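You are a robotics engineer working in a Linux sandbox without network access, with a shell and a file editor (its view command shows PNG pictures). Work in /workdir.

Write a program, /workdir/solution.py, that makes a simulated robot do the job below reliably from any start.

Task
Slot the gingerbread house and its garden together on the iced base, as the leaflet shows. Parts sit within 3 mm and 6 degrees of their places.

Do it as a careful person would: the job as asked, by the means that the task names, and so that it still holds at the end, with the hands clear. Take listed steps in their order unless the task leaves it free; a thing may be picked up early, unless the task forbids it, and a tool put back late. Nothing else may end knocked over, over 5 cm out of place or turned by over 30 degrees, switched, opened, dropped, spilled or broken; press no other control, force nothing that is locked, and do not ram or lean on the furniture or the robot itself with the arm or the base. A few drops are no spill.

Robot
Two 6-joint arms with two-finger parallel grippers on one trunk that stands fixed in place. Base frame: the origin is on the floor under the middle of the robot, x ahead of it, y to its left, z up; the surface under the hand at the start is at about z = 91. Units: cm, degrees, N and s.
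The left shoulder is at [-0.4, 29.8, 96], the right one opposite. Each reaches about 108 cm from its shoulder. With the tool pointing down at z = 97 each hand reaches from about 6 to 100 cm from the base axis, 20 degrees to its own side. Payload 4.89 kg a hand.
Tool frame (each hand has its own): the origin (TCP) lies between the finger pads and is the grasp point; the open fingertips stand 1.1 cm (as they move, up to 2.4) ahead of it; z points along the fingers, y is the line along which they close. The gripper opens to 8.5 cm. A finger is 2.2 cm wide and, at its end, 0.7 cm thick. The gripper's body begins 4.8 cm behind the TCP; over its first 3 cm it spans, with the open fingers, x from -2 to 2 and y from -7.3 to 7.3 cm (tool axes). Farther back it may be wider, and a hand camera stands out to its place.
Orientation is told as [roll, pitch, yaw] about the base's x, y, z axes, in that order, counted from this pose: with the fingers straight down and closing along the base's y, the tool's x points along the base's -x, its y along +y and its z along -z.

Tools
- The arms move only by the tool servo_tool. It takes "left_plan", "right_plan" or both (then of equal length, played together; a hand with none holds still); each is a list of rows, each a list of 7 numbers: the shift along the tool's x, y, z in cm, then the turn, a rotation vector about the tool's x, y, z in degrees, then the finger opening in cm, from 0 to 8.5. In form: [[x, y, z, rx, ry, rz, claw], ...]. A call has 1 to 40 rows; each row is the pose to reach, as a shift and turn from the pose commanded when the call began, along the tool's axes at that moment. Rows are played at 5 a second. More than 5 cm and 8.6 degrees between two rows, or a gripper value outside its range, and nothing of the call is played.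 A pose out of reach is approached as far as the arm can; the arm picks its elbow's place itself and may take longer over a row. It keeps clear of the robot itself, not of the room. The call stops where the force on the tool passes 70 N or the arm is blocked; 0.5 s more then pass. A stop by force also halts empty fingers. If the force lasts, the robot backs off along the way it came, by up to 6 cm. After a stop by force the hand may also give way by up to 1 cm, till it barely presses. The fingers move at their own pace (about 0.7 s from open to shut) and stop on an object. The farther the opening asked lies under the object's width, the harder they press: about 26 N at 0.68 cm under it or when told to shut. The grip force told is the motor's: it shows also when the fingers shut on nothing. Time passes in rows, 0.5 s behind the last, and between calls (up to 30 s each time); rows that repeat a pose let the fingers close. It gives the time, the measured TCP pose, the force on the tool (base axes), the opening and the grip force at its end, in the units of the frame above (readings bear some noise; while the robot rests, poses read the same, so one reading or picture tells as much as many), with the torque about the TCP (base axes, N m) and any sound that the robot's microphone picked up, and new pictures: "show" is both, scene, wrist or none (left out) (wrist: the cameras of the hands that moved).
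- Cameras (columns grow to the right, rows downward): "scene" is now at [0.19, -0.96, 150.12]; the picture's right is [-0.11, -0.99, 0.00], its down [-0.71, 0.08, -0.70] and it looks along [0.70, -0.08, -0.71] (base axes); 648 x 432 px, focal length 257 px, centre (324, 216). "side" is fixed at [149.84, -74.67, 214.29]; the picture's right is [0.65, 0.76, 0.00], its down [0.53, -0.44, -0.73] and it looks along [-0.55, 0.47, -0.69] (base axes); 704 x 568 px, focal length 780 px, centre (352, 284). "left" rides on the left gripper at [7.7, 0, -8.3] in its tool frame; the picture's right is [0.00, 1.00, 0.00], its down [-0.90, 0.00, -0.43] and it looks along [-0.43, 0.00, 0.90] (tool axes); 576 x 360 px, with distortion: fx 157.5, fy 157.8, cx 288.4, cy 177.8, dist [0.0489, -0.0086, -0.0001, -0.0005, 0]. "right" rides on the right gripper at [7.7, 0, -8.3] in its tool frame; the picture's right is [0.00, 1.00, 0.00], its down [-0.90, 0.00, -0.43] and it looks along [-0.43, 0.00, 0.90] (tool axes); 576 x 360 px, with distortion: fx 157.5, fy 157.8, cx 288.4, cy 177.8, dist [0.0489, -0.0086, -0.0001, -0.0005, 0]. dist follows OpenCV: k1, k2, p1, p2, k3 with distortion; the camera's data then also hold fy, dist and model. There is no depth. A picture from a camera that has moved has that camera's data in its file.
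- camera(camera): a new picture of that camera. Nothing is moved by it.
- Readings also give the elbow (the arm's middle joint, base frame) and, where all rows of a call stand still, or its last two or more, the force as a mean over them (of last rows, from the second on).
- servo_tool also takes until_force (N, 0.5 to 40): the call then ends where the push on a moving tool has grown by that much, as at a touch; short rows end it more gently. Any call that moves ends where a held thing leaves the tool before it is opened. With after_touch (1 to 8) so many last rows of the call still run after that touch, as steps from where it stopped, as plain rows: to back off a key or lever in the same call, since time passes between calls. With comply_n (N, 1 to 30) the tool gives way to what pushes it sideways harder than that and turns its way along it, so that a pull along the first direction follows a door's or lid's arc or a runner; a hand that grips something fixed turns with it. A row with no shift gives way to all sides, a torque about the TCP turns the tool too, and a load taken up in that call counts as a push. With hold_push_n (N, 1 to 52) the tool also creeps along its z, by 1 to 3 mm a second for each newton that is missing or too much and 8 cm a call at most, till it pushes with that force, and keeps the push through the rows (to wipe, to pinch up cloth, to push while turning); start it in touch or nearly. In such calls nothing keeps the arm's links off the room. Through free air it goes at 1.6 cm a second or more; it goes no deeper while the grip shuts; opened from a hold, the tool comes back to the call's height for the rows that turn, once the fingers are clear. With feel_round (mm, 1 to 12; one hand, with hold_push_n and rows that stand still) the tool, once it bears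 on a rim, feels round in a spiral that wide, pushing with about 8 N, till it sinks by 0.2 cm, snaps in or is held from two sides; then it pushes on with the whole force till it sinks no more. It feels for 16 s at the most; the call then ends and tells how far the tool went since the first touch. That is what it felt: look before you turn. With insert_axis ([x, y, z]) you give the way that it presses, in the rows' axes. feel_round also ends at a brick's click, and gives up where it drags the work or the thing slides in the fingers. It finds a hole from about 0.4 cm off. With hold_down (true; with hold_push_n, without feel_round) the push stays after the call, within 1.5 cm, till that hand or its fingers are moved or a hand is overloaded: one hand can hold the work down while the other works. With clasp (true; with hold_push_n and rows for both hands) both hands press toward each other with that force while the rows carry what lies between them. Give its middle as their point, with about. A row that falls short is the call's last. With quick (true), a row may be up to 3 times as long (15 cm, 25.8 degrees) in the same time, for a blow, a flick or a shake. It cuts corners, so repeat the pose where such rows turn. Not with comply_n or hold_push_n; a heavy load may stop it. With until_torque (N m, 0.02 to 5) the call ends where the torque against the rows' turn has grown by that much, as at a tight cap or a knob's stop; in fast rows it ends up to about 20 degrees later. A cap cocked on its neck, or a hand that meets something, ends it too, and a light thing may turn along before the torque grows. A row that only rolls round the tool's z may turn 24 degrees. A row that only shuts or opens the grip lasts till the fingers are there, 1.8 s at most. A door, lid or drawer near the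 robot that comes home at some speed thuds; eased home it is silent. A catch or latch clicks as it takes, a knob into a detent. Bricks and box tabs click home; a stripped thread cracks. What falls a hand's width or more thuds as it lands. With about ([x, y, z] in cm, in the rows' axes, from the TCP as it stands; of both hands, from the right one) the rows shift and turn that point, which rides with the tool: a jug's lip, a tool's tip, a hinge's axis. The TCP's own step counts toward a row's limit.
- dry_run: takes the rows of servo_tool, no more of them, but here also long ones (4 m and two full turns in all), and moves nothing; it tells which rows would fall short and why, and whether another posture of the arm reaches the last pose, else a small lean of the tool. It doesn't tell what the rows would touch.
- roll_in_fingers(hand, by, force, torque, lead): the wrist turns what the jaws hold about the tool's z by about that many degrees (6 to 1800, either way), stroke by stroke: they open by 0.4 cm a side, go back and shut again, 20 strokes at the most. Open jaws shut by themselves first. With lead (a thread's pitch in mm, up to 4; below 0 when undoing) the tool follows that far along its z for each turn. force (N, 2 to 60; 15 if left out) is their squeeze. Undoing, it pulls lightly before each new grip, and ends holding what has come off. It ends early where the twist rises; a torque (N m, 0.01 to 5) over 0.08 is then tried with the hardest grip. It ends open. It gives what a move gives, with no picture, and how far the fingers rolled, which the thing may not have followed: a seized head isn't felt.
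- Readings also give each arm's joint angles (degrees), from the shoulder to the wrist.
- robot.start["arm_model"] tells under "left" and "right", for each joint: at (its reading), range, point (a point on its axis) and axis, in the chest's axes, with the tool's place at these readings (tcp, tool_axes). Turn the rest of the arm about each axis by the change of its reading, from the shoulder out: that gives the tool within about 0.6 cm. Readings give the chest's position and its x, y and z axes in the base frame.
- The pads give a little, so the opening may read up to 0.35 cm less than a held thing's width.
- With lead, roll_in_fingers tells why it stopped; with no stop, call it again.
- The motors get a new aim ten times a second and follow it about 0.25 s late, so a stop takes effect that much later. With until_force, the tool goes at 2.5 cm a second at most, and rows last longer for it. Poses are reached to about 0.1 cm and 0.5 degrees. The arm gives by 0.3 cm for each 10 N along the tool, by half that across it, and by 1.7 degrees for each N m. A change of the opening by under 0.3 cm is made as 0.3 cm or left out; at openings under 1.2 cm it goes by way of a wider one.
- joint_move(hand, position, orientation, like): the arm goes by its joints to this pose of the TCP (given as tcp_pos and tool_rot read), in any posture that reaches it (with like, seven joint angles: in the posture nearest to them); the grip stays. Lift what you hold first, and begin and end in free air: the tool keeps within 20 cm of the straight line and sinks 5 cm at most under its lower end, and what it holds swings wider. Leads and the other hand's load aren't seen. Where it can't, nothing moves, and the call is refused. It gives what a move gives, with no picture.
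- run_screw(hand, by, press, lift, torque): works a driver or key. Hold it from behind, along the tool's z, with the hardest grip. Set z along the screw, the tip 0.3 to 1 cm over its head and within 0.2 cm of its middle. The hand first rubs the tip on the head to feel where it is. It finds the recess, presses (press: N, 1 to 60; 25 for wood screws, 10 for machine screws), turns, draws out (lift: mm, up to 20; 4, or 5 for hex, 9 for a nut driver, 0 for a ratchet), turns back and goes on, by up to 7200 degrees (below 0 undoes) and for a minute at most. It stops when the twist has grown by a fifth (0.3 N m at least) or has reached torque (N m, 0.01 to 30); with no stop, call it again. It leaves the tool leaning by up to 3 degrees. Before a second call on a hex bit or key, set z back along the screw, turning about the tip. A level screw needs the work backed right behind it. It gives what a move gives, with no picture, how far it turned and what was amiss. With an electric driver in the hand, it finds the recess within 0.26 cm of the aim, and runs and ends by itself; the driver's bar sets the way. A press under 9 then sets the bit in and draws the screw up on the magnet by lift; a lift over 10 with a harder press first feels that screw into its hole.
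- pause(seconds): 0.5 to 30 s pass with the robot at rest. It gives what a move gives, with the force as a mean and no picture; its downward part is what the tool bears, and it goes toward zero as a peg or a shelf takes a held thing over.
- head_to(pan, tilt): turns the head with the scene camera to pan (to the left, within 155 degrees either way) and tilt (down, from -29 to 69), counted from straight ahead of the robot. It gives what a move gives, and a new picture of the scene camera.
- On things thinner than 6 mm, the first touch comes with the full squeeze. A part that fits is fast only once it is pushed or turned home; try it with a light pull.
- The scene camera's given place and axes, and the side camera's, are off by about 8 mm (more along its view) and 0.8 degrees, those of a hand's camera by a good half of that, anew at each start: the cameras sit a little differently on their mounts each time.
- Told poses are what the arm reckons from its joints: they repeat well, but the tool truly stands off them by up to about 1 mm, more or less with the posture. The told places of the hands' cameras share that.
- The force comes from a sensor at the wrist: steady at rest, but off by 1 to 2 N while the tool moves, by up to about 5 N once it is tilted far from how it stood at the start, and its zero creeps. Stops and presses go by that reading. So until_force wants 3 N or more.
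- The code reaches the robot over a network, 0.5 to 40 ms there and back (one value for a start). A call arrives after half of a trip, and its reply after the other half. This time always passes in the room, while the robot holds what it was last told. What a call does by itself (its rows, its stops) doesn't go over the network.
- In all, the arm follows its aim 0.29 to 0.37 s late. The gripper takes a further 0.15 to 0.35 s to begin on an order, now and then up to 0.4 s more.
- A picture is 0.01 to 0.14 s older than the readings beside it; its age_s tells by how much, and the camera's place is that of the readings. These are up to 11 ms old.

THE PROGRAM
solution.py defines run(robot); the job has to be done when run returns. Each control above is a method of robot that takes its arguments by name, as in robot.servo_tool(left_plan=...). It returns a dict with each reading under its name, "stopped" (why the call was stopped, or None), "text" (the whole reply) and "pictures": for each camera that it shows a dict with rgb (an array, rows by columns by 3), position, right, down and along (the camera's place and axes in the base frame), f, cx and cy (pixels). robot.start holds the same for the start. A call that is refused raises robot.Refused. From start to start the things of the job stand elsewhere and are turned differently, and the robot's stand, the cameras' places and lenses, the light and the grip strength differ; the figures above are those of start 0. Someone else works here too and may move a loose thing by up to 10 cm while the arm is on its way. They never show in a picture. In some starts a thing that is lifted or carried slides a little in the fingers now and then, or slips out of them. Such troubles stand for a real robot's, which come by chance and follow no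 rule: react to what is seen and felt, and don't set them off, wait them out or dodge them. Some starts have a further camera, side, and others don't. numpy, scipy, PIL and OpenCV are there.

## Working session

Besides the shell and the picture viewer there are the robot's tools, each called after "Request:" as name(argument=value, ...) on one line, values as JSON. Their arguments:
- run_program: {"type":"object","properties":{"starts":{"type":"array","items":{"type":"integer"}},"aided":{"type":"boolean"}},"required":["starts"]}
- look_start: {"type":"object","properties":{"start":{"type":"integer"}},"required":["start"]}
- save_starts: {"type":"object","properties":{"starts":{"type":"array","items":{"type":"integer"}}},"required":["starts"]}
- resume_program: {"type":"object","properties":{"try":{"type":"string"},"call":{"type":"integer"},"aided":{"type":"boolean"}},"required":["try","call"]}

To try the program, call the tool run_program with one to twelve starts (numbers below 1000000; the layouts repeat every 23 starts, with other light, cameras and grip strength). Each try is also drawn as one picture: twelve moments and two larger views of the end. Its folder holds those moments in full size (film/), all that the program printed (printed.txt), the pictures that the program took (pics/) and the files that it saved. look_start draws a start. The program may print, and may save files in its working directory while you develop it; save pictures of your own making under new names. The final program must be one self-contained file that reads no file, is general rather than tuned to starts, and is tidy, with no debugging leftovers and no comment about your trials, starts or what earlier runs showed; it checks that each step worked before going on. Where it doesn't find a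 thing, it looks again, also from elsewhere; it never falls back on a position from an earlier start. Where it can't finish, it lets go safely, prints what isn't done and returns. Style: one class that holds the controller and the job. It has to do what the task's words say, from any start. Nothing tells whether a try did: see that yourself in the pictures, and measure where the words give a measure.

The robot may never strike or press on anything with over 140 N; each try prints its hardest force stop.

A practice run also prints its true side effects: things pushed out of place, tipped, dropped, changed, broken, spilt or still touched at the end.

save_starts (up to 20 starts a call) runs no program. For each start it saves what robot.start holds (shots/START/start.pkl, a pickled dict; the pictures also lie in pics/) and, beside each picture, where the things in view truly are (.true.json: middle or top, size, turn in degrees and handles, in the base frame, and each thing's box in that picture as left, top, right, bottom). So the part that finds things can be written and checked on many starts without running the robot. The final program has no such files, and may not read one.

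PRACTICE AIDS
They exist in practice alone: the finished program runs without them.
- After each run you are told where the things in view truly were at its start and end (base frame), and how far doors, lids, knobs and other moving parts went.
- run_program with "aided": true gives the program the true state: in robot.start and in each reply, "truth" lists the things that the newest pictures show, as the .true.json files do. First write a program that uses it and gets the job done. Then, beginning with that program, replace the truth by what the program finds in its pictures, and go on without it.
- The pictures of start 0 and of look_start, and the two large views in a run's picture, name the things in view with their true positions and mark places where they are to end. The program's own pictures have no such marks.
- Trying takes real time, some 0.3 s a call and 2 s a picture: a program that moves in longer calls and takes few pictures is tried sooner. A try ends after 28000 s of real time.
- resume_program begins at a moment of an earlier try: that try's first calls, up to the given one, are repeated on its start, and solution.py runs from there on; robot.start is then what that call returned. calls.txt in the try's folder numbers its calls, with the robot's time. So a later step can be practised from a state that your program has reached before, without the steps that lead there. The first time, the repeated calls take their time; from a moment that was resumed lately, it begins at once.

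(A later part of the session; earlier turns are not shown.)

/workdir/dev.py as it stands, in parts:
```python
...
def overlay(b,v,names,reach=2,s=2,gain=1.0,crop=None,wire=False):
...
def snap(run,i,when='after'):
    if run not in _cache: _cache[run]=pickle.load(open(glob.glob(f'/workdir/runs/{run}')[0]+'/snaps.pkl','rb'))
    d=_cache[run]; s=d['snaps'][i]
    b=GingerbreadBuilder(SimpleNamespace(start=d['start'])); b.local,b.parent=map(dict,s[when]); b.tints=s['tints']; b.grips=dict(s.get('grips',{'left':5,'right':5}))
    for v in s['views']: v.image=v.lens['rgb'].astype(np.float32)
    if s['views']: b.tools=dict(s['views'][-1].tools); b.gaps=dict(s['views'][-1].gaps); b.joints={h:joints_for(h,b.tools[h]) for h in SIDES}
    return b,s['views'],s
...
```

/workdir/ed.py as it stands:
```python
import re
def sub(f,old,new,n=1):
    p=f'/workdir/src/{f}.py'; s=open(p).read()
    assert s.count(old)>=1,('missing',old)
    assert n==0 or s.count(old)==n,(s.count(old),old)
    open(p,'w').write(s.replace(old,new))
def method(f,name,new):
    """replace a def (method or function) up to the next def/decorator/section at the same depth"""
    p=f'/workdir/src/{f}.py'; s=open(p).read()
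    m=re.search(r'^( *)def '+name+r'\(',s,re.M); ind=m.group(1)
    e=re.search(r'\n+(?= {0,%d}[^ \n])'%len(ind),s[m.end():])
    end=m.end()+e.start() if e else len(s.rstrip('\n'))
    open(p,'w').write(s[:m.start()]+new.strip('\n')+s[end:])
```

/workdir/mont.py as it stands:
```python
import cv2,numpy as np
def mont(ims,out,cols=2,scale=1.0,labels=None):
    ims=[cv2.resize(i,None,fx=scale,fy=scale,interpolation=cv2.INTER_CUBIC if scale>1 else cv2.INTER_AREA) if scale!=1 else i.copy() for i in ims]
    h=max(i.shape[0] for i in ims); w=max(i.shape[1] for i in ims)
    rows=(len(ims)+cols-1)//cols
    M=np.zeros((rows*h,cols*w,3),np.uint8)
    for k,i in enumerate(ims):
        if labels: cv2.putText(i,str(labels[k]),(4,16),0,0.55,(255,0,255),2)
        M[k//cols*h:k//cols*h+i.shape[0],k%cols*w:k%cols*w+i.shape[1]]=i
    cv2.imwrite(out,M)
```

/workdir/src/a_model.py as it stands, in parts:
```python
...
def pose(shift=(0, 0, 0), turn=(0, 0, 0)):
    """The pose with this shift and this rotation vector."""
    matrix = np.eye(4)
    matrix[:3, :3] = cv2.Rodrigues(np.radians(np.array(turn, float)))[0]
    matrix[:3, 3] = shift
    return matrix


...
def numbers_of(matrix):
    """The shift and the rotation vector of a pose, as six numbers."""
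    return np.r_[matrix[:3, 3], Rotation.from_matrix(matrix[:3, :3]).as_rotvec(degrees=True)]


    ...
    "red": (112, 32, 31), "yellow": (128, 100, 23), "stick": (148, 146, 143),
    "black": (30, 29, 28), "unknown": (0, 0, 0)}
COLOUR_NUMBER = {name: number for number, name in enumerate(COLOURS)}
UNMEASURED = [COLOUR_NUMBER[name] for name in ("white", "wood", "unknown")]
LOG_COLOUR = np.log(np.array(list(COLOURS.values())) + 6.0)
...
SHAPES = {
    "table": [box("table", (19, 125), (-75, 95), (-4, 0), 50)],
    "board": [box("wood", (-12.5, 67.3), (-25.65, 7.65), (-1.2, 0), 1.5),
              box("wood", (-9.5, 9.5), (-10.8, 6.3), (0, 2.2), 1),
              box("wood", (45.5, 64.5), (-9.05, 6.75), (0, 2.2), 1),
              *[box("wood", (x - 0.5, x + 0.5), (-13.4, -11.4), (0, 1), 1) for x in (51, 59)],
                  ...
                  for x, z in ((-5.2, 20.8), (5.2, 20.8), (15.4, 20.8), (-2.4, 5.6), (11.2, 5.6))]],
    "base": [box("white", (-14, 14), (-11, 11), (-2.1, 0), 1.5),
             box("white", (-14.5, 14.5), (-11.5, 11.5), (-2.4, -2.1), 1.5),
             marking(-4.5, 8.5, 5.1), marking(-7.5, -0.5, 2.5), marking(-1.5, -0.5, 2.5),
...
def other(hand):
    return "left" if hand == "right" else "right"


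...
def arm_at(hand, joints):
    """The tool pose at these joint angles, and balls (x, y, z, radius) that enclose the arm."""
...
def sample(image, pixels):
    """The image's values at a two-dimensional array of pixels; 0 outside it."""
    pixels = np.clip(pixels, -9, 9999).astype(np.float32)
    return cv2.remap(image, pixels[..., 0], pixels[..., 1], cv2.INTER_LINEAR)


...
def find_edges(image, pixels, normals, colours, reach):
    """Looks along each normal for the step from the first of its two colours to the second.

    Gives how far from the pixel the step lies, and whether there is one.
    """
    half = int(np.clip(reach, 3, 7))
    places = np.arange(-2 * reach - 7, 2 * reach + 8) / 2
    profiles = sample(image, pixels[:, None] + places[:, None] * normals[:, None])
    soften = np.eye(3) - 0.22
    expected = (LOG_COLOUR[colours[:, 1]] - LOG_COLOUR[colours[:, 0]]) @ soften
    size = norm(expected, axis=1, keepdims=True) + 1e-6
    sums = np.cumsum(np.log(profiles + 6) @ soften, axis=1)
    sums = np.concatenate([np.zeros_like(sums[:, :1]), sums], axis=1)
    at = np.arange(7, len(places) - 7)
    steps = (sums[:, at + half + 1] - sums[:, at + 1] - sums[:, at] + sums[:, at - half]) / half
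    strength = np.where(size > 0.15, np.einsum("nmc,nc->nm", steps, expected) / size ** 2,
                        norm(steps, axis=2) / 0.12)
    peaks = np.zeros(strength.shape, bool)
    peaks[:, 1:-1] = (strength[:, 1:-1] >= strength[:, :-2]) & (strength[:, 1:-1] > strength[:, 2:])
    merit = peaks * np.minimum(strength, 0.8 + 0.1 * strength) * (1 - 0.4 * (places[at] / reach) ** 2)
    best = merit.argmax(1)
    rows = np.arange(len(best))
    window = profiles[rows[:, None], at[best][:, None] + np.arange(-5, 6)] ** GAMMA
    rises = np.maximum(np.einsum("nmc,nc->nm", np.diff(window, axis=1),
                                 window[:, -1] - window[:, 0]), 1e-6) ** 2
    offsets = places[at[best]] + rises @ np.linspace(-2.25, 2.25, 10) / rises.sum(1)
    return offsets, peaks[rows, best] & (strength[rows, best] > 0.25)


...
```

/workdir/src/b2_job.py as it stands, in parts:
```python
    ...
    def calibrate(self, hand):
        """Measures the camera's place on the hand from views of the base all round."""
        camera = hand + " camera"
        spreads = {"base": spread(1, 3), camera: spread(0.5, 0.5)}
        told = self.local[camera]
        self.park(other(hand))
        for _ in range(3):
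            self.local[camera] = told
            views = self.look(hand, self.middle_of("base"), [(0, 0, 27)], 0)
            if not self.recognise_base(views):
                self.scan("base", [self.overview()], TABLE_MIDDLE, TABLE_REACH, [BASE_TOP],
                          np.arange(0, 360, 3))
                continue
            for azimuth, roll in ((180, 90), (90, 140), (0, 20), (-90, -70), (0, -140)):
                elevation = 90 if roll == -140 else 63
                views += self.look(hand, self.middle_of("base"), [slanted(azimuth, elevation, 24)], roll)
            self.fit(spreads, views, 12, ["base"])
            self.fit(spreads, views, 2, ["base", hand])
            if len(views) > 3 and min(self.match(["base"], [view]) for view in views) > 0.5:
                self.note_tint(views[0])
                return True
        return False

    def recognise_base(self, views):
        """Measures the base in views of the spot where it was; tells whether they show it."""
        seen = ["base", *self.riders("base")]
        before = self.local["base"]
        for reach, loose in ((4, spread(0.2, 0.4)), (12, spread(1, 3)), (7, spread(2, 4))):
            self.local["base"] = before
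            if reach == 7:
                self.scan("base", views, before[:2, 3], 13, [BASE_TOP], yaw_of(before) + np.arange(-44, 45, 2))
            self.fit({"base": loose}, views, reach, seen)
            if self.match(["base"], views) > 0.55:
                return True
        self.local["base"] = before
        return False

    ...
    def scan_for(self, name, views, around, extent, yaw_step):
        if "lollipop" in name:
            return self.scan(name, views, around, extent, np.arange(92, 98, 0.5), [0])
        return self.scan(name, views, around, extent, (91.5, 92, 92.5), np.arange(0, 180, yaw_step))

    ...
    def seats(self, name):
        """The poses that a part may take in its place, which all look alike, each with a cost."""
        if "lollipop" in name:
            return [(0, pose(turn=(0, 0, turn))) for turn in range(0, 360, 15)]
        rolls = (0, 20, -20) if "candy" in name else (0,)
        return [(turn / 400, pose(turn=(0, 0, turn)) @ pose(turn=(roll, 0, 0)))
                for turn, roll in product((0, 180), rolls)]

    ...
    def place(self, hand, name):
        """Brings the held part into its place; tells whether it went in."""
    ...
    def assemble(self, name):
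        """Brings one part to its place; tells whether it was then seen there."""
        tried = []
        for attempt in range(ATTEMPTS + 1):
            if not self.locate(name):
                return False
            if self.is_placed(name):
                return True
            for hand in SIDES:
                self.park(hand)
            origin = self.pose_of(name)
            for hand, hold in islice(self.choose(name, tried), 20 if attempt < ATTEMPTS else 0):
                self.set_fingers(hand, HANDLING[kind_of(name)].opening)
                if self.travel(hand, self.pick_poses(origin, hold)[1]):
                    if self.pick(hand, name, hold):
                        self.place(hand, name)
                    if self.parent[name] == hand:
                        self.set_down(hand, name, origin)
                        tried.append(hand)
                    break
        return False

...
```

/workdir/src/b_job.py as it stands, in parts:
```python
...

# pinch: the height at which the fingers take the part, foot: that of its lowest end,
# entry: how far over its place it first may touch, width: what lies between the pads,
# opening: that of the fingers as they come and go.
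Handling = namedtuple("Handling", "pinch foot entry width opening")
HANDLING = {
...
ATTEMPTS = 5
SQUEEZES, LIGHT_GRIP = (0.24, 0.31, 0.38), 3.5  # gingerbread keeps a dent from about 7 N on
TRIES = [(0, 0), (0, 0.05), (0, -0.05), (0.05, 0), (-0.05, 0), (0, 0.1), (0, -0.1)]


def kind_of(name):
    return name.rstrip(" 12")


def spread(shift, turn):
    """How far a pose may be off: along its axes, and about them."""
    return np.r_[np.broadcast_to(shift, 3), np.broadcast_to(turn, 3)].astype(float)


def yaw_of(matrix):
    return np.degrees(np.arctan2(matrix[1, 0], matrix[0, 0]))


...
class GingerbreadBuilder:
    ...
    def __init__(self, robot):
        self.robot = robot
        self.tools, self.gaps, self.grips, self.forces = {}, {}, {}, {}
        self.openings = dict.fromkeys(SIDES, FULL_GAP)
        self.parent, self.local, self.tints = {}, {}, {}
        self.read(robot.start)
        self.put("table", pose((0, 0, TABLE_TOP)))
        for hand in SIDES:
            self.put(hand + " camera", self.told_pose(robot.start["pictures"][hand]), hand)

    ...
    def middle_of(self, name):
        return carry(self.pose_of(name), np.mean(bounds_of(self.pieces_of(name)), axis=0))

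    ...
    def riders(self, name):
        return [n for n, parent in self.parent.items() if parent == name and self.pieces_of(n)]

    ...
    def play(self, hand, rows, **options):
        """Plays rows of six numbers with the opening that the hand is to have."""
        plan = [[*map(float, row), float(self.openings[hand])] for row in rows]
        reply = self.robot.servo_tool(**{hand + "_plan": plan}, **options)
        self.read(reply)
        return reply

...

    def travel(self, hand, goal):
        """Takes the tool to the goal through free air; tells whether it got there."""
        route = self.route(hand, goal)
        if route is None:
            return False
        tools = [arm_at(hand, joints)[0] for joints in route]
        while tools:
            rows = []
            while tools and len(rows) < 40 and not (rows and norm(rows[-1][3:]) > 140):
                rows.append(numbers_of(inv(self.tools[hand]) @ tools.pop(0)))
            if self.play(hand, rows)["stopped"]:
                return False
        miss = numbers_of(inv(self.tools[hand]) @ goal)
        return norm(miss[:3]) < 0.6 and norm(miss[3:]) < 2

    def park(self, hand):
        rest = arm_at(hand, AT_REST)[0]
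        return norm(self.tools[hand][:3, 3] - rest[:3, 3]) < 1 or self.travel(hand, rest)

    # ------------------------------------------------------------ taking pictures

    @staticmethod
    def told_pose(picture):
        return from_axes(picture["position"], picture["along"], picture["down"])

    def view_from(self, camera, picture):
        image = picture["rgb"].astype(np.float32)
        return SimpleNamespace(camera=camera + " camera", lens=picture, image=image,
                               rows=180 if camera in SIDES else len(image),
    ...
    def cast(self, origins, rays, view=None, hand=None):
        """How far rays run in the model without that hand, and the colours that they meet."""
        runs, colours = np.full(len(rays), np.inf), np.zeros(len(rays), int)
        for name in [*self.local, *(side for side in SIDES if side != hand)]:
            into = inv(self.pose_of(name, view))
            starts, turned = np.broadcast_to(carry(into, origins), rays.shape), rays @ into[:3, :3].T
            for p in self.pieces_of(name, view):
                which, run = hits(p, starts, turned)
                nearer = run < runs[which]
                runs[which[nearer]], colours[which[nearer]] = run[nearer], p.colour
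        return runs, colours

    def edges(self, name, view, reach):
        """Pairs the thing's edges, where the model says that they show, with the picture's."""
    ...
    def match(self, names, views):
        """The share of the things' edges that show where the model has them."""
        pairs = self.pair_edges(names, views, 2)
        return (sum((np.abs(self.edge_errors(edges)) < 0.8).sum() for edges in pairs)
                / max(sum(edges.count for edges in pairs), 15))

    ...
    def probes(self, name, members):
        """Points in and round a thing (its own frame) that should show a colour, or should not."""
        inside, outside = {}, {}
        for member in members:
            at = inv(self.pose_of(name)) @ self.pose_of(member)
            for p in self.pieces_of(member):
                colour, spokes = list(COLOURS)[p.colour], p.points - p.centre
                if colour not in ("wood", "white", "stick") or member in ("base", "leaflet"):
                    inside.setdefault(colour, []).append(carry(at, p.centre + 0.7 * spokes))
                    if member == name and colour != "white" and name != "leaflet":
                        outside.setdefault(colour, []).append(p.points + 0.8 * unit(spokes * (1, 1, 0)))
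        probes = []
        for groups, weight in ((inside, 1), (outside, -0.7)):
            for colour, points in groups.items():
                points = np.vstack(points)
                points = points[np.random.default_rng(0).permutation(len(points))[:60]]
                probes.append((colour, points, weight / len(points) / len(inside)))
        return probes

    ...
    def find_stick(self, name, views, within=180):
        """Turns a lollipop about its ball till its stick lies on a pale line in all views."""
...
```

Request:
resume_program(try="019_start8", call=94)

```text
start 8: the program ran to its end; ended at 627 s after 144 calls; force stops 0; side effects: ginger gable back is still touched; picture: runs/022_start8/film.png
truly, at the start (base frame, cm): iced base middle [64.7, 15.5, 93.4], turned 87.0 degrees; window gable middle [73.2, 43.6, 99.1], turned -85.0 degrees; door gable middle [68.7, 43.2, 99.1], turned -85.0 degrees; gingerbread wall middle [64.2, 42.8, 95.5], turned -85.0 degrees; gingerbread roof middle [52.9, 40.3, 93.5], turned 7.0 degrees; gingerbread wall middle [59.7, 42.5, 95.5], turned -85.0 degrees; gingerbread roof middle [42.1, -3.6, 93.0], turned -154.0 degrees; candy stick middle [60.8, -12.6, 93.6], turned 5.0 degrees; lower tree half middle [73.8, -6.6, 96.9], turned -85.0 degrees; lower tree half middle [74.6, -16.5, 96.9], turned -85.0 degrees; pointed tree half middle [77.9, -6.2, 97.4], turned -85.0 degrees; pointed tree half middle [78.7, -16.2, 97.4], turned -85.0 degrees; gingerbread fence middle [69.6, -6.9, 94.8], turned -85.0 degrees; gingerbread fence middle [70.4, -16.9, 94.8], turned -85.0 degrees; red lollipop middle [78.5, -24.5, 94.2], turned 119.0 degrees; yellow lollipop middle [48.1, 9.6,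 93.0], turned 32.0 degrees
truly, at the end (base frame, cm): iced base middle [64.7, 15.5, 93.4], turned 87.0 degrees; window gable middle [72.9, 43.5, 99.1], turned -85.0 degrees; door gable middle [68.7, 43.2, 99.1], turned -85.0 degrees; gingerbread wall middle [64.2, 42.8, 95.5], turned -85.0 degrees; gingerbread roof middle [52.9, 40.3, 93.5], turned 7.0 degrees; gingerbread wall middle [59.7, 42.5, 95.5], turned -85.0 degrees; gingerbread roof middle [42.0, -3.6, 93.0], turned -154.0 degrees; candy stick middle [60.8, -12.6, 93.6], turned 5.0 degrees; lower tree half middle [73.8, -6.6, 96.9], turned -85.0 degrees; lower tree half middle [74.6, -16.5, 96.9], turned -85.0 degrees; pointed tree half middle [77.9, -6.2, 97.4], turned -85.0 degrees; pointed tree half middle [78.7, -16.2, 97.4], turned -85.0 degrees; gingerbread fence middle [69.6, -6.9, 94.8], turned -85.0 degrees; gingerbread fence middle [70.4, -16.9, 94.8], turned -85.0 degrees; red lollipop middle [78.5, -24.5, 94.2], turned 119.0 degrees; yellow lollipop middle [48.1, 9.6, 93.0], turned 32.0 degrees
0.72 0.76/5.0 0.80/2.2 0.80/0.6 0.80/0.0 0.80/0.1 0.76/4.6 0.80/1.7 0.80/0.9 0.80/0.2
0.7 0.76/5.2 0.80/1.6 0.72/0.9 0.72/4.6 0.72/2.5 0.72/2.6 0.72/2.3 0.72/1.7 0.72/2.5
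0.68 0.72/2.5 0.72/2.4 0.72/1.9 0.72/2.3 0.72/2.2 0.72/2.5 0.72/2.4 0.72/1.8 0.72/2.2
0.66 0.72/2.4 0.72/1.7 0.72/2.3 0.72/1.9 0.72/2.1 0.72/2.1 0.72/2.0 0.72/2.0 0.72/2.2
0.65 0.72/2.2 0.72/2.8 0.72/2.3 0.72/2.5 0.72/2.4 0.72/2.8 0.72/2.2 0.72/2.3 0.72/2.5
0.64 0.72/2.0 0.72/2.2 0.72/2.4 0.72/2.2 0.72/1.9 0.72/2.5 0.72/1.9 0.72/2.6 0.72/1.9
0.62 0.68/26.9 0.68/26.8 0.68/27.0 0.68/26.9 0.68/26.9 0.68/27.0 0.68/27.5 0.68/27.2 0.68/27.3
0.6 0.68/26.7 0.68/26.9 0.68/27.3 0.68/27.1 0.68/26.8 0.68/27.0 0.68/26.9 0.68/27.0 0.68/27.1
```

```bash
cd /workdir
./lg 019_start8 | awk '$1>=380 && $1<=560' | grep -v "align\|travel" | cut -c1-135 | head -50
```

```text
384 lower left lower tree half 1 height 0.93 F [1.57 -0.94 0.44] grip 25.0 
390 measure_held#79 left lower tree half 1 True slip [-0.01 0. 0.02 -0.04 2.79 0.02] [0.63, 0.8] 
398 lower left lower tree half 1 height -0.14 F [2.07 -0.18 0.75] grip 24.6 
402 let_go left lower tree half 1 base off place [0.05 0.07 -0.12 0.11 0.18 0.27] 
402 place left lower tree half 1 True lean 13 joints [10. 11. 88. 98. 103. 97.] (25s)
408 recognise#81 lower tree half 1 True off place [0.03 0.03 -0.03 -0.55 -0.55 0.35] [0.8, 0.62, 0.58] 
408 assemble lower tree half 1 ==== True (33s)
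416 recognise#82 lower tree half 2 True off rack [0.05 0.06 -0.06 -0.15 -0.01 -0.01] [0.44, 0.84, 0.66] 
421 set_fingers left ask 0.56 gap 0.76 grip 26.5 
422 pick left lower tree half 2 True gap 0.76 grip 26.8 lean 20 joints [27. 54. 28. 93. 73. 124.] F [1.19 -0.44 -1.73] 
430 measure_held#84 left lower tree half 2 True slip [-0.04 -0. -0.13 -0.01 -0.13 -0. ] [0.45, 0.56, 0.57] (5s)
433 recognise_base#86 False mid [64.81 15.41 93.46] yaw 86.8 tilt 0.4 [0.0, 0.0] (4s)
433 measure_held#87 left lower tree half 2 False slip [-0.04 -0. -0.13 -0.01 -0.13 -0. ] [0.42, 0.57] (4s)
433 place left lower tree half 2 False lean 20 joints [11. 26. 74. 98. 110. -82.] (23s)
440 lower left lower tree half 2 height 0.25 F [0.7 0.3 -0.9] grip 26.5 
442 let_go left lower tree half 2 board off rack [0. 0.06 0.19 0.01 -0.19 -0.12] 
442 set_down left lower tree half 2 off rack [0. 0.06 0.19 0.01 -0.19 -0.12] 
449 recognise#88 lower tree half 2 False off rack [0.07 0.06 0.21 0.02 -0.12 -0.17] [0.35, 0.3, 0.07] 
459 locate_board True [69.05 43.24 92.19 0.04 0.05 -85.59] (5s)
465 recognise#90 lower tree half 2 True off rack [0.32 0.04 0.16 0.03 -0. 0.03] [0.22, 0.26, 0.81] 
470 set_fingers right ask 0.56 gap 0.76 grip 27.0 
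471 pick right lower tree half 2 True gap 0.76 grip 26.7 lean 30 joints [19. 40. 51. 82. 119. -73.] F [2.73 -0.07 -0.5 ] 
478 measure_held#92 right lower tree half 2 True slip [-0.24 0. 0.5 -0.03 0.94 0. ] [0.46, 0.56, 0.83] 
481 measure_held#94 right lower tree half 2 True slip [-0.22 0. 0.53 -0.04 0.86 0.01] [0.57, 0.84] 
485 lower right lower tree half 2 height -0.07 F [1.39 -0.58 1.67] grip 26.5 
489 let_go right lower tree half 2 base off place [-0.01 -0. -0.06 0.06 -0.02 -0. ] 
489 place right lower tree half 2 True lean 29 joints [30. 49. 39. 105. 66. 127.] (7s)
496 recognise#96 lower tree half 2 True off place [0. 0. 0. 0. 0. 0.] [0.68, 0.77, 0.67] 
496 assemble lower tree half 2 ==== True (45s)
503 recognise#97 pointed tree half 1 True off rack [-0.08 -0.03 0.01 0.16 -0.05 -0.03] [0.58, 0.82, 1.0] 
509 set_fingers left ask 0.56 gap 0.76 grip 25.5 
510 pick left pointed tree half 1 True gap 0.76 grip 25.6 lean 20 joints [20. 48. 38. 94. 72. 115.] F [1.26 -0.26 -2.12] 
516 recognise_base#99 False mid [64.77 15.46 93.42] yaw 87.0 tilt 0.2 [0.0, 0.0, 0.0] (6s)
516 measure_held#100 left pointed tree half 1 False slip [0. 0. -0. -0. 0. 0.] [0.22, 0.28, 0.46] (6s)
516 place left pointed tree half 1 False lean 21 joints [3. 21. 62. 62. 90. 1.] (8s)
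527 lower left pointed tree half 1 height 2.43 F [1.6 0.1 -1.2] grip 25.4 
532 lower left pointed tree half 1 height 2.44 F [1.24 -0.37 -1.54] grip 25.2 
538 lower left pointed tree half 1 height 2.44 F [0.8 -0.8 -2.4] grip 25.5 
545 STOP stopped in row 12 (left hand): the held thing left the tool; the commanded pose is now the measured one
545 lower left pointed tree half 1 height 2.25 F [1.7 -0.7 -0.9] grip 0.1 
548 let_go left pointed tree half 1 board off rack [-0.04 -0.03 3.18 -0.28 -0.16 -0.41] 
548 set_down left pointed tree half 1 off rack [-0.04 -0.03 3.18 -0.28 -0.16 -0.41] 
556 recognise#101 pointed tree half 1 False off rack [-0.03 -0.01 3.18 -0.32 -0.18 -0.45] [0.02, 0.03, 0.02] 
```

```bash
cd /workdir && cat > sb.py <<'E'
from dev import *
run=sys.argv[1]; ims=[]; lab=[]
for i in sys.argv[2:]:
    b,V,S=snap(run,int(i)); n=S['args'][-1] if S['args'] else 'base'
    for v in V:
        ims.append(overlay(b,v,list({n,'base',*b.riders('base')}),2,1.4 if 0 else 1,1.2)); lab.append(f"{i} {v.camera[0]}{v.lens['call']}")
mont(ims,'pics/a.png',3,1,lab)
E
python3 sb.py 019_start8 87 100 79
```

```text
(no output)
```

View /workdir/pics/a.png

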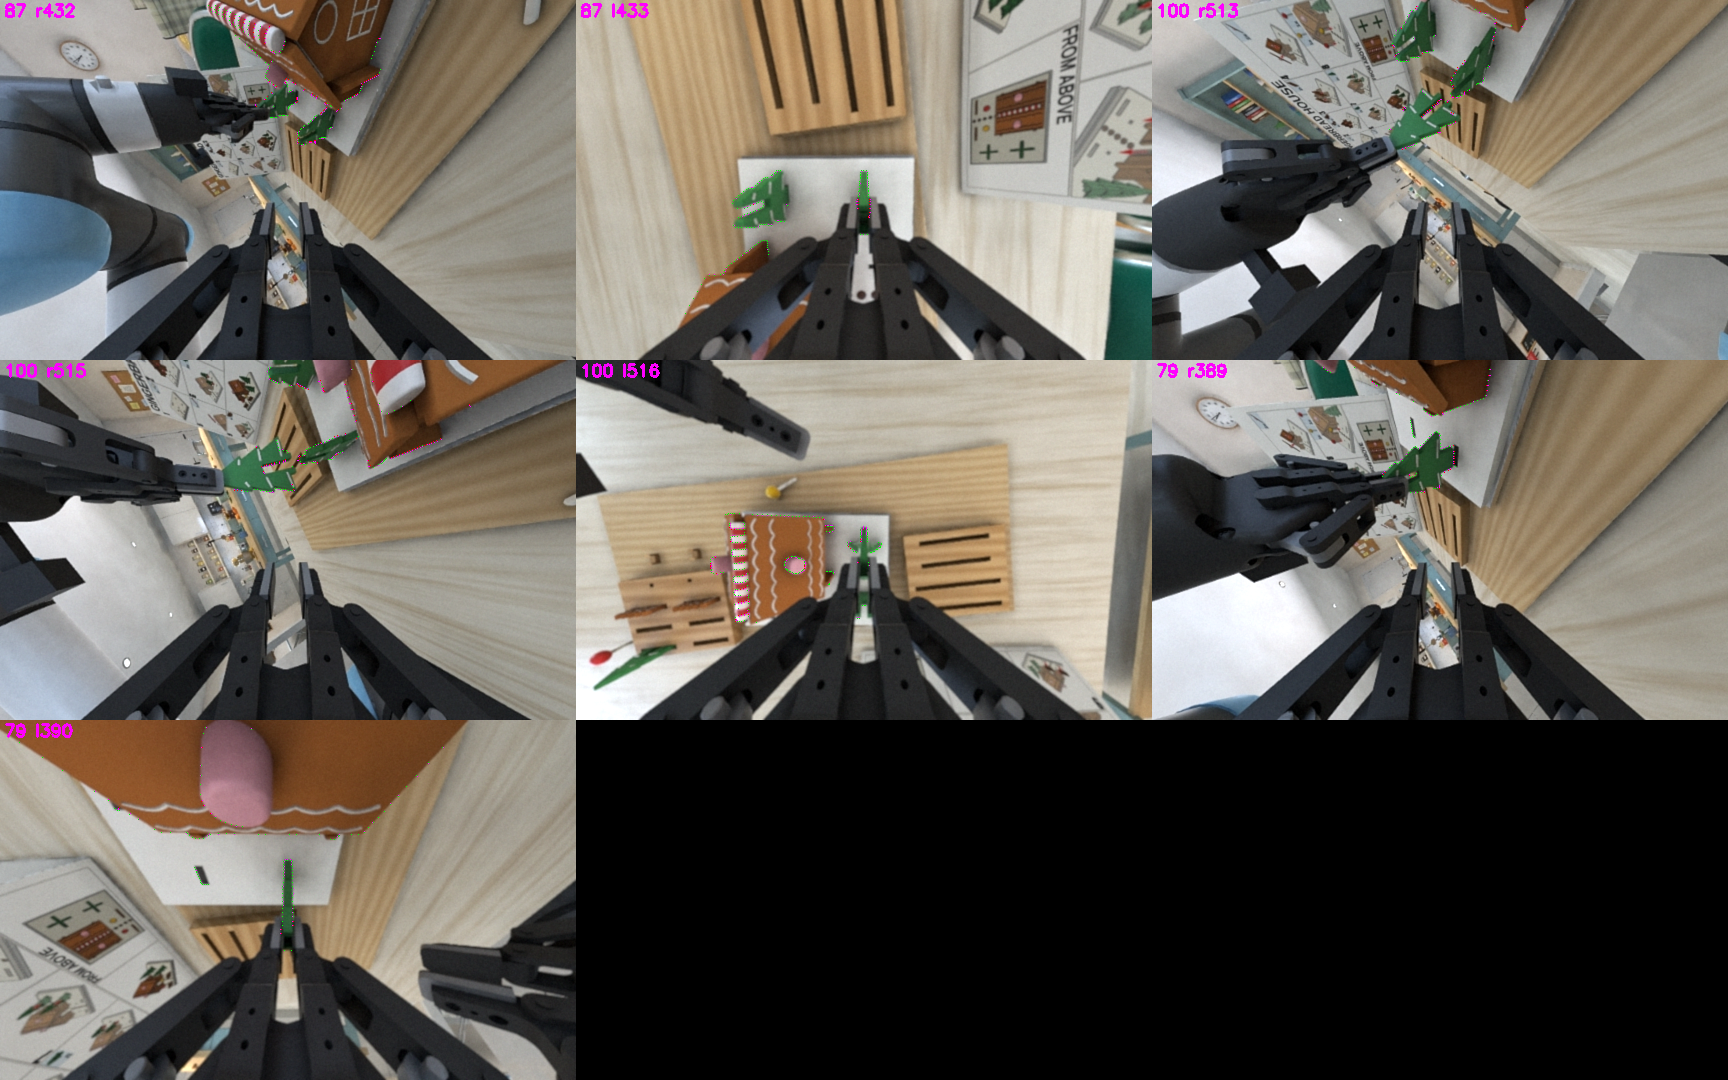

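```bash
cd /workdir && tail -32 runs/019_start3/log.txt | cut -c1-170; tail -3 runs/019_start3/calls.txt; grep -c "travel.*FAILED" runs/019_*/log.txt;  grep -h "STOP" runs/01[5-9]*/log.txt | grep -v touch | cut -c1-200
```

```text
    self.place(hand, name)
    ~~~~~~~~~~^^^^^^^^^^^^
  File "solution.py", line 1385, in outer
    r = inner(self, *a, **k); STATE['depth'] -= 1
  File "solution.py", line 1287, in place
    views = [view for azimuth in (facing + 55, facing + 125) for view in self.look(
                                                                         ~~~~~~~~~^
        watcher, foot, [slanted(azimuth + turn, 30, 21) for turn in (0, 180)],
        ^^^^^^^^^^^^^^^^^^^^^^^^^^^^^^^^^^^^^^^^^^^^^^^^^^^^^^^^^^^^^^^^^^^^^^
        other_joints=joints_for(hand, tools[0]))]
        ^^^^^^^^^^^^^^^^^^^^^^^^^^^^^^^^^^^^^^^^
  File "solution.py", line 1385, in outer
    r = inner(self, *a, **k); STATE['depth'] -= 1
  File "solution.py", line 744, in look
    if self.travel(hand, tool):
       ~~~~~~~~~~~^^^^^^^^^^^^
  File "solution.py", line 1385, in outer
    r = inner(self, *a, **k); STATE['depth'] -= 1
  File "solution.py", line 688, in travel
    if self.play(hand, rows)["stopped"]:
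       ~~~~~~~~~^^^^^^^^^^^^
  File "solution.py", line 588, in play
    reply = self.robot.servo_tool(**{hand + "_plan": plan}, **options)
  File "solution.py", line 1375, in call
    r = getattr(self.robot, k)(**kw); STATE['calls'] += 1; STATE['t'] = r['t']
    return self._answer()
           ~~~~~~~~~~~~^^
Refused: row 1 steps farther than a row can; nothing moved

259 949.4 s servo_tool
260 953.9 s servo_tool
261 955.3 s servo_tool
runs/019_start14/log.txt:23
runs/019_start20/log.txt:4
runs/019_start3/log.txt:1
runs/019_start8/log.txt:18
545 1916.1     STOP stopped in row 12 (left hand): the held thing left the tool; the commanded pose is now the measured one
```

```bash
cd /workdir && grep -v "^ \+[~^A-Za-z]\|^  File" runs/019_start3/log.txt | tail -9 | cut -c1-170; sed -n 254,262p runs/019_start3/calls.txt; cat > solution.py <<'E'
def run(robot):
    s=robot.start
    print(s['text'][:1500])
E
```

```text
243  875.8  assemble wall 2 ==== True (17s)
250  900.7    scan#50 roof 1 0.82 mid [ 44.01 -11.88  93.4 ] yaw 51.0 tilt 0.0 
250  900.7   recognise#51 roof 1 True mid [ 44.02 -11.87  93.41] yaw 53.0 tilt 8.3 [0.82, 0.8, 0.66] 
256  929.3    set_fingers left ask 1.81 gap 2.05 grip 7.2 
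257  934.8   pick left roof 1 True gap 2.05 grip 8.1 lean 8 joints [ 45.  21.  90. 117.  95. -38.] F [-0.66  0.16 -1.04] 
260  953.9     travel right FAILED to [ 29.05   6.03 107.3 ] 
261  955.3      Traceback (most recent call last):
Refused: row 1 steps farther than a row can; nothing moved

254 919.6 s servo_tool
255 927.0 s servo_tool
256 929.3 s servo_tool
257 934.8 s servo_tool
258 940.5 s servo_tool
259 949.4 s servo_tool
260 953.9 s servo_tool
261 955.3 s servo_tool
```

Request:
resume_program(try="019_start3", call=261)

```text
start 3: the program ran to its end; ended at 955 s after 0 calls; force stops 0; side effects: ginger roof1 is still touched; picture: runs/023_start3/film.png
truly, at the start (base frame, cm): iced base middle [44.4, 17.0, 93.2], turned 113.0 degrees; window gable middle [82.6, 37.8, 99.1], turned -99.0 degrees; door gable middle [78.1, 38.5, 99.1], turned -99.0 degrees; gingerbread wall middle [73.7, 39.1, 95.5], turned -99.0 degrees; gingerbread roof middle [57.2, 46.8, 93.5], turned 141.0 degrees; gingerbread wall middle [69.2, 39.8, 95.5], turned -99.0 degrees; gingerbread roof middle [44.0, -11.9, 93.5], turned -127.0 degrees; candy stick middle [57.7, -14.1, 93.6], turned -9.0 degrees; lower tree half middle [71.7, -11.1, 96.9], turned -99.0 degrees; lower tree half middle [70.2, -21.0, 96.9], turned -99.0 degrees; pointed tree half middle [75.9, -11.7, 97.4], turned -99.0 degrees; pointed tree half middle [74.4, -21.6, 97.4], turned -99.0 degrees; gingerbread fence middle [67.6, -10.5, 94.8], turned -99.0 degrees; gingerbread fence middle [66.1, -20.4, 94.8], turned -99.0 degrees; red lollipop middle [68.5, 8.3, 93.0], turned 156.0 degrees; yellow lollipop middle [73.9, -1.2, 93.0], turned -123.0 degrees
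truly, at the end (base frame, cm): iced base middle [44.4, 17.0, 93.2], turned 113.0 degrees; window gable middle [37.9, 9.6, 99.5], turned 113.0 degrees; door gable middle [46.1, 13.1, 99.9], turned 113.0 degrees; gingerbread wall middle [40.3, 16.0, 97.2], turned -157.0 degrees; gingerbread roof middle [57.2, 46.8, 93.5], turned 141.0 degrees; gingerbread wall middle [44.0, 6.7, 97.4], turned -157.0 degrees; gingerbread roof middle [44.1, 5.4, 106.0], turned -64.0 degrees; candy stick middle [57.7, -14.1, 93.6], turned -9.0 degrees; lower tree half middle [71.7, -11.1, 96.9], turned -99.0 degrees; lower tree half middle [70.2, -21.0, 96.9], turned -99.0 degrees; pointed tree half middle [74.4, -21.6, 97.4], turned -99.0 degrees; gingerbread fence middle [67.6, -10.5, 94.8], turned -99.0 degrees; gingerbread fence middle [66.1, -20.4, 94.8], turned -99.0 degrees; red lollipop middle [68.5, 8.3, 93.0], turned 156.0 degrees; yellow lollipop middle [73.9, -1.2, 93.0], turned -123.0 degrees; biscuit board middle [65.2, 12.6, 92.7], turned -99.0 degrees
t: 955.3
left_tcp_pos: [44.7, 4.05, 107.55]
left_tool_rot: [35.7, 26.9, -12.2]
left_contact_force: [-2.2, 0.8, -2.6]
left_wrist_torque: [0.05, -0.17, -0.11]
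left_finger_gap: 2.05
left_grip_force: 7.8
left_joint angles: [39.3, 30.3, 0.0, 61.7, 52.6, 110.7, 25.7]
left_elbow: [22.1, 27.91, 132.69]
right_tcp_pos: [24.02, -10.41, 142.94]
right_tool_rot: [-7.5, 53.1, 168.7]
right_contact_force: [-0.5, 0.3, 0.9]
right_wrist_torque: [-0.07, 0.02, -0.01]
right_finger_gap: 2.0
right_grip_force: 0.0
right_joint angles: [68.0, -20.5, 0.0, 84.3, 88.7, 139.0, -116.0]
right_elbow: [-0.2, -55.6, 135.8]
right hand out of reach, approached as far as the arm can: row 3 (row 3: the arm would meet the robot's body; short by 0.6 cm and 2.0 degrees)
right joints allow a turn about the tool's z of: [290.0, 0.0]
chest position: [0.01, -0.01, 96.0]
chest axes: [[1.0, 0.0, 0.0], [0.0, 1.0, 0.0], [0.0, 0.0, 1.0]]
head pan, tilt: [0.0, 42.0]
```

View /workdir/runs/023_start3/film.png

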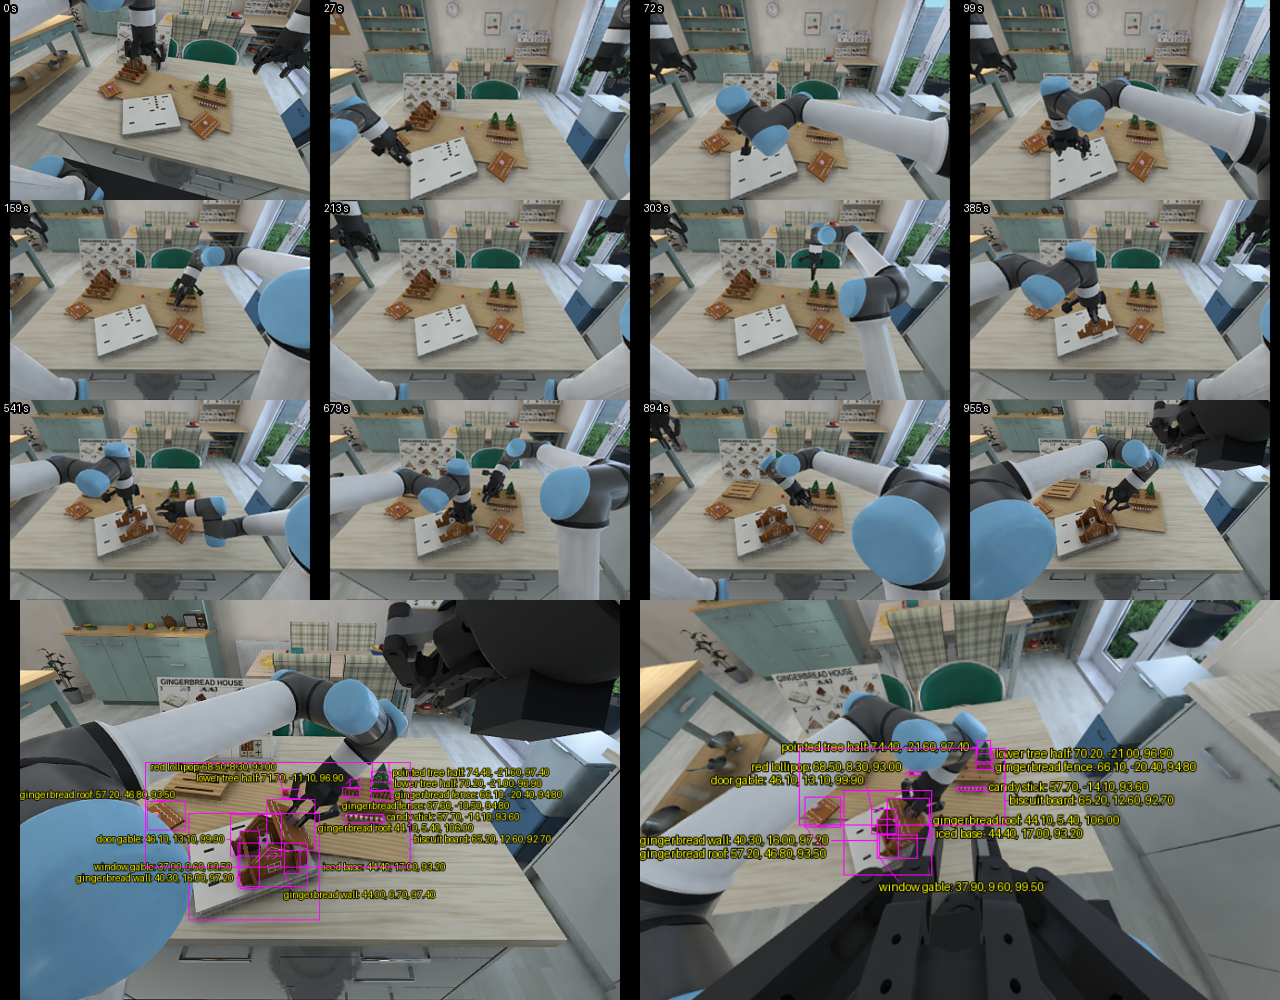

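View /workdir/start0/pics/000_side.png

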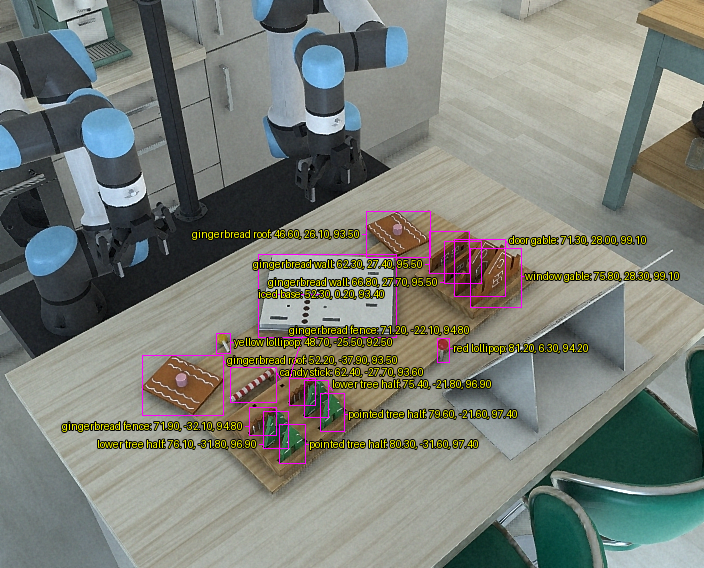

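```bash
cd /workdir && python3 - <<'E'
from ed import *
sub('a_model','''    "black": (30, 29, 28), "unknown": (0, 0, 0)}''','''    "black": (30, 29, 28), "shade": (95, 92, 88), "room": (90, 90, 90), "unknown": (0, 0, 0)}''')
sub('a_model','''for name in ("white", "wood", "unknown")]''','''for name in ("shade", "wood", "unknown")]''')
sub('a_model','''    "base": [box("white", (-14, 14), (-11, 11), (-2.1, 0), 1.5),
             box("white", (-14.5, 14.5), (-11.5, 11.5), (-2.4, -2.1), 1.5),''','''    "base": [box("white", (-14, 14), (-11, 11), (-0.02, 0), 1.2),
             box("shade", (-14, 14), (-11, 11), (-2.1, -0.02), 1.5),
             box("unknown", (-14.5, 14.5), (-11.5, 11.5), (-2.4, -2.1), 1.5),''')
sub('a_model','''    "table": [box("table", (19, 125), (-75, 95), (-4, 0), 50)],
''','''    "table": [box("table", (19, 125), (-75, 95), (-4, 0), 50)],
    "mast": [box("unknown", (-9, 3), (-4, 4), (80, 140), 50),
             box("unknown", (-12, 7), (-10, 10), (140, 165), 50)],
''')
sub('a_model','''    size = norm(expected, axis=1, keepdims=True) + 1e-6
''','''    any_brightness = np.any(colours == COLOUR_NUMBER["room"], axis=1, keepdims=True)
    expected -= any_brightness * expected.mean(1, keepdims=True)
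    size = norm(expected, axis=1, keepdims=True) + 1e-6
''')
sub('b_job','''np.full(len(rays), np.inf), np.zeros(len(rays), int)''','''np.full(len(rays), np.inf), np.full(len(rays), COLOUR_NUMBER["room"])''')
sub('b_job','''        self.put("table", pose((0, 0, TABLE_TOP)))
''','''        self.put("table", pose((0, 0, TABLE_TOP)))
        self.put("mast", SAME)
''')
sub('b_job','''                if colour not in ("wood", "white", "stick") or member in ("base", "leaflet"):''','''                if colour not in ("wood", "shade", "stick", "unknown"):''')
E
cat > t13.py <<'E'
from dev import *
import dev,collections
R=collections.defaultdict(list); cur={}
fe=dev.find_edges
def spy(image,pixels,normals,colours,reach):
    o,f=fe(image,pixels,normals,colours,reach); cur['c']=colours; cur['f']=f; cur['o']=o
    cur['p']=sample(image,pixels[:,None]+np.array([-2.5,2.5])[None,:,None]*normals[:,None]); return o,f
dev.find_edges=spy
N=list(COLOURS); W=COLOUR_NUMBER['white']
for run in ('019_start14','019_start20','019_start8','019_start3','017_start12'):
  snap(run,0); R=collections.defaultdict(list)
  for i in range(20,50):
    b,V,S=snap(run,i)
    if S['what']!='recognise_base': continue
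    for v in V:
        e=b.edges('base',v,2)
        if not e: continue
        for c,f,o,p in zip(cur['c'],cur['f'],cur['o'],cur['p']):
            if W in c:
                k=int(c[0]==W); R[N[c[k]]].append((f,o if k else -o,*p[1-k],*p[k]))
  for k,r in sorted(R.items()):
    r=np.array(r,float); o=r[r[:,0]>0,1]
    if len(r)>40: print(run,k,len(r),'found %.2f'%r[:,0].mean(),'outward px',np.percentile(o,[10,25,50,75,90]),np.median(r[:,2:],0).round())
E
python3 t13.py
```

```text
019_start14 hole 2797 found 1.00 outward px [-0.51 -0.28 -0.1   0.09  0.27] [164. 161. 153.  50.  43.  39.]
019_start14 shade 254 found 0.57 outward px [-0.44  0.01  0.25  0.62  1.17] [155. 156. 149. 121. 126. 123.]
019_start14 table 268 found 0.99 outward px [-0.44 -0.21 -0.03  0.21  0.46] [163. 162. 154. 134. 126. 110.]
019_start14 wood 464 found 1.00 outward px [-0.5  -0.36 -0.17  0.01  0.19] [167. 165. 158. 127. 107.  79.]
019_start20 hole 3920 found 1.00 outward px [-0.49 -0.32 -0.14  0.02  0.18] [156. 159. 157.  46.  42.  40.]
019_start20 shade 133 found 0.68 outward px [0.01 0.09 0.24 0.45 1.1 ] [135. 145. 147.  78.  84.  86.]
019_start20 table 362 found 1.00 outward px [-0.67 -0.48 -0.27 -0.06  0.14] [156. 157. 153. 122. 119. 108.]
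019_start20 wood 556 found 0.99 outward px [-0.43 -0.29 -0.13  0.04  0.32] [176. 179. 175. 134. 117.  89.]
019_start8 hole 3104 found 0.97 outward px [-0.48 -0.27 -0.07  0.1   0.25] [167. 167. 166.  55.  52.  52.]
019_start8 shade 229 found 0.90 outward px [-0.61 -0.21  0.19  0.5   0.85] [136. 137. 137.  89.  89.  87.]
019_start8 table 97 found 1.00 outward px [-0.09  0.05  0.27  0.44  0.61] [180. 180. 178. 142. 138. 125.]
019_start8 wood 607 found 0.98 outward px [-0.56 -0.25 -0.06  0.12  0.33] [177. 177. 175. 106.  92.  73.]
019_start3 hole 2931 found 0.99 outward px [-0.41 -0.24 -0.1   0.05  0.19] [160. 162. 157.  47.  42.  41.]
019_start3 shade 273 found 0.84 outward px [-0.12  0.01  0.25  0.56  1.19] [147. 148. 143. 101. 100.  93.]
019_start3 table 325 found 0.98 outward px [-0.59 -0.4  -0.21 -0.03  0.15] [161. 164. 159. 134. 131. 118.]
019_start3 wood 394 found 1.00 outward px [-0.44 -0.33 -0.18 -0.04  0.12] [161. 166. 163. 126. 111.  86.]
017_start12 hole 3270 found 1.00 outward px [-0.49 -0.31 -0.14  0.02  0.16] [135. 135. 132.  40.  37.  36.]
017_start12 shade 147 found 0.82 outward px [-0.72 -0.29  0.06  0.39  0.79] [134. 133. 130.  80.  79.  78.]
017_start12 wood 839 found 0.99 outward px [-0.64 -0.49 -0.28 -0.09  0.08] [140. 140. 137.  90.  77.  59.]
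```

```bash
cd /workdir && python3 - <<'E'
from ed import *
sub('b_job','''# pinch: the height at which the fingers take the part, foot: that of its lowest end,
# entry: how far over its place it first may touch, width: what lies between the pads,
# opening: that of the fingers as they come and go.
''','''# The plates that a part slots onto, and the height at which its slots catch them.
SUPPORTS = {"wall 1": ("door gable", "window gable"), "wall 2": ("door gable", "window gable"),
            "pointed tree half 1": ("lower tree half 1",),
            "pointed tree half 2": ("lower tree half 2",)}
CATCH = {"wall": 3.0, "pointed tree half": 3.8}
UNCOVERED = ("candy stick", "pointed tree half", "red lollipop", "yellow lollipop", "fence")

# pinch: the height at which the fingers take the part, foot: that of its lowest end,
# entry: how far over its place it first may touch, width: what lies between the pads,
# opening: that of the fingers as they come and go.
''')
sub('b_job','''SQUEEZES, LIGHT_GRIP = (0.24, 0.31, 0.38), 3.5  # gingerbread keeps a dent from about 7 N on
TRIES = [(0, 0), (0, 0.05), (0, -0.05), (0.05, 0), (-0.05, 0), (0, 0.1), (0, -0.1)]
''','''SQUEEZES, LIGHT_GRIP = (0.2, 0.26, 0.33, 0.4), 3.5  # gingerbread keeps a dent from about 7 N on

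# Where to try again, along a part and across it, when it has met a rim.
TRIES = np.array([(0, 0), (0, 1), (0, -1), (1, 0), (-1, 0), (0, 2), (0, -2), (2, 0), (-2, 0)])
''')
method('b_job','travel','''
    def travel(self, hand, goal):
        """Takes the tool to the goal through free air; tells whether it got there."""
        route = self.route(hand, goal)
        if route is None:
            return False
        tools = [arm_at(hand, joints)[0] for joints in route]
        while tools:
            rows = []
            while tools and len(rows) < 40 and not (rows and norm(rows[-1][3:]) > 140):
                end = tools.pop(0)
                rows.append(numbers_of(inv(self.tools[hand]) @ end))
            stopped = self.play(hand, rows)["stopped"]
            miss = numbers_of(inv(self.tools[hand]) @ end)
            if stopped or norm(miss[:3]) > 0.7 or norm(miss[3:]) > 2:
                return False
        return True
''')
method('b_job','park','''
    def park(self, *hands):
        """Takes these hands, or both, out of the way; one may have to wait for the other."""
        for hand in hands or (*SIDES, *SIDES):
            rest = arm_at(hand, AT_REST)[0]
            if norm(self.tools[hand][:3, 3] - rest[:3, 3]) > 1:
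                self.travel(hand, rest)
''')
sub('b_job','''        for hand in SIDES:
            self.park(hand)
        reply = self.robot.head_to''','''        self.park()
        reply = self.robot.head_to''')
sub('b_job','''        self.park(other(hand))
        return [view for azimuth''','''        self.make_way_for(hand)
        return [view for azimuth''')
sub('b_job','''    # ------------------------------------------------------------ taking pictures
''','''    def make_way_for(self, hand):
        self.park(other(hand))
        if norm(self.joints[other(hand)] - AT_REST) > 5:
            self.park()

    # ------------------------------------------------------------ taking pictures
''')
sub('b2_job','''        self.park(other(hand))
        for _ in range(3):''','''        self.make_way_for(hand)
        for _ in range(3):''')
sub('b2_job','''            if self.match(["base"], views) > 0.55:
                return True''','''            if max(self.match(["base"], views), self.match(seen, views)) > 0.55:
                return True''')
method('b2_job','recognise','''
    def measure_seated(self, name, views):
        """Measures a part that was left in its place. A plate may lean in its slot either way."""
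        left_at = self.local[name]
        seat = min((PLACES[name] @ seat for _, seat in self.seats(name)),
                   key=lambda seat: norm(seat - left_at))
        leans = (0, -2, 2, -4, 4, -6, 6, -8, 8) if is_support(name) else (0,)
        choices = [seat @ pose((0, 0, -0.6), (lean, 0, 0)) @ pose((0, 0, 0.6)) for lean in leans]

        def share(choice):
            self.local[name] = choice
            return self.match([name], views)

        if share(max([left_at, *choices], key=share)) > 0.5 and is_plate(name):
            self.fit({name: IN_SLOT}, views, 2)
        else:
            self.fit({name: spread(0.3, 3)}, views, 4)

    def recognise(self, name, views):
        """Measures a part in views of the spot where it was; tells whether they show it."""
        if self.parent[name] == "base":
            if not self.recognise_base(views):
                return False
            self.measure_seated(name, views)
        elif self.parent[name] == "board":
            self.fit({name: spread((0.1, 0.05, 0.05), 0.3)}, views, 2)
        else:
            if self.scan_for(name, views, self.middle_of(name), 13, 3) < 0.25:
                return False
            if "lollipop" in name:
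                self.fit({name: spread(0.5, 0.01)}, views, 4)
                self.find_stick(name, views)
            self.fit({name: spread(0.7, 6)}, views, 7)
        return self.match([name], views) > 0.35
''')
sub('b_job','''def spread(shift, turn):''','''def is_plate(name):
    return HANDLING[kind_of(name)].width < 1


def is_support(name):
    return any(name in supports for supports in SUPPORTS.values())


def spread(shift, turn):''')
sub('b_job','''def yaw_of(matrix):''','''IN_SLOT = spread((0.04, 0.05, 0.04), (1.5, 0.2, 0.5))


def yaw_of(matrix):''')
E
grep -n "def is_placed" -A12 src/b2_job.py | head -3
```

```text
130:    def is_placed(self, name):
131-        middle = carry(inv(self.pose_of(name)), self.middle_of(name))
132-        now, place = inv(self.pose_of("base")) @ self.pose_of(name), PLACES[name]
```

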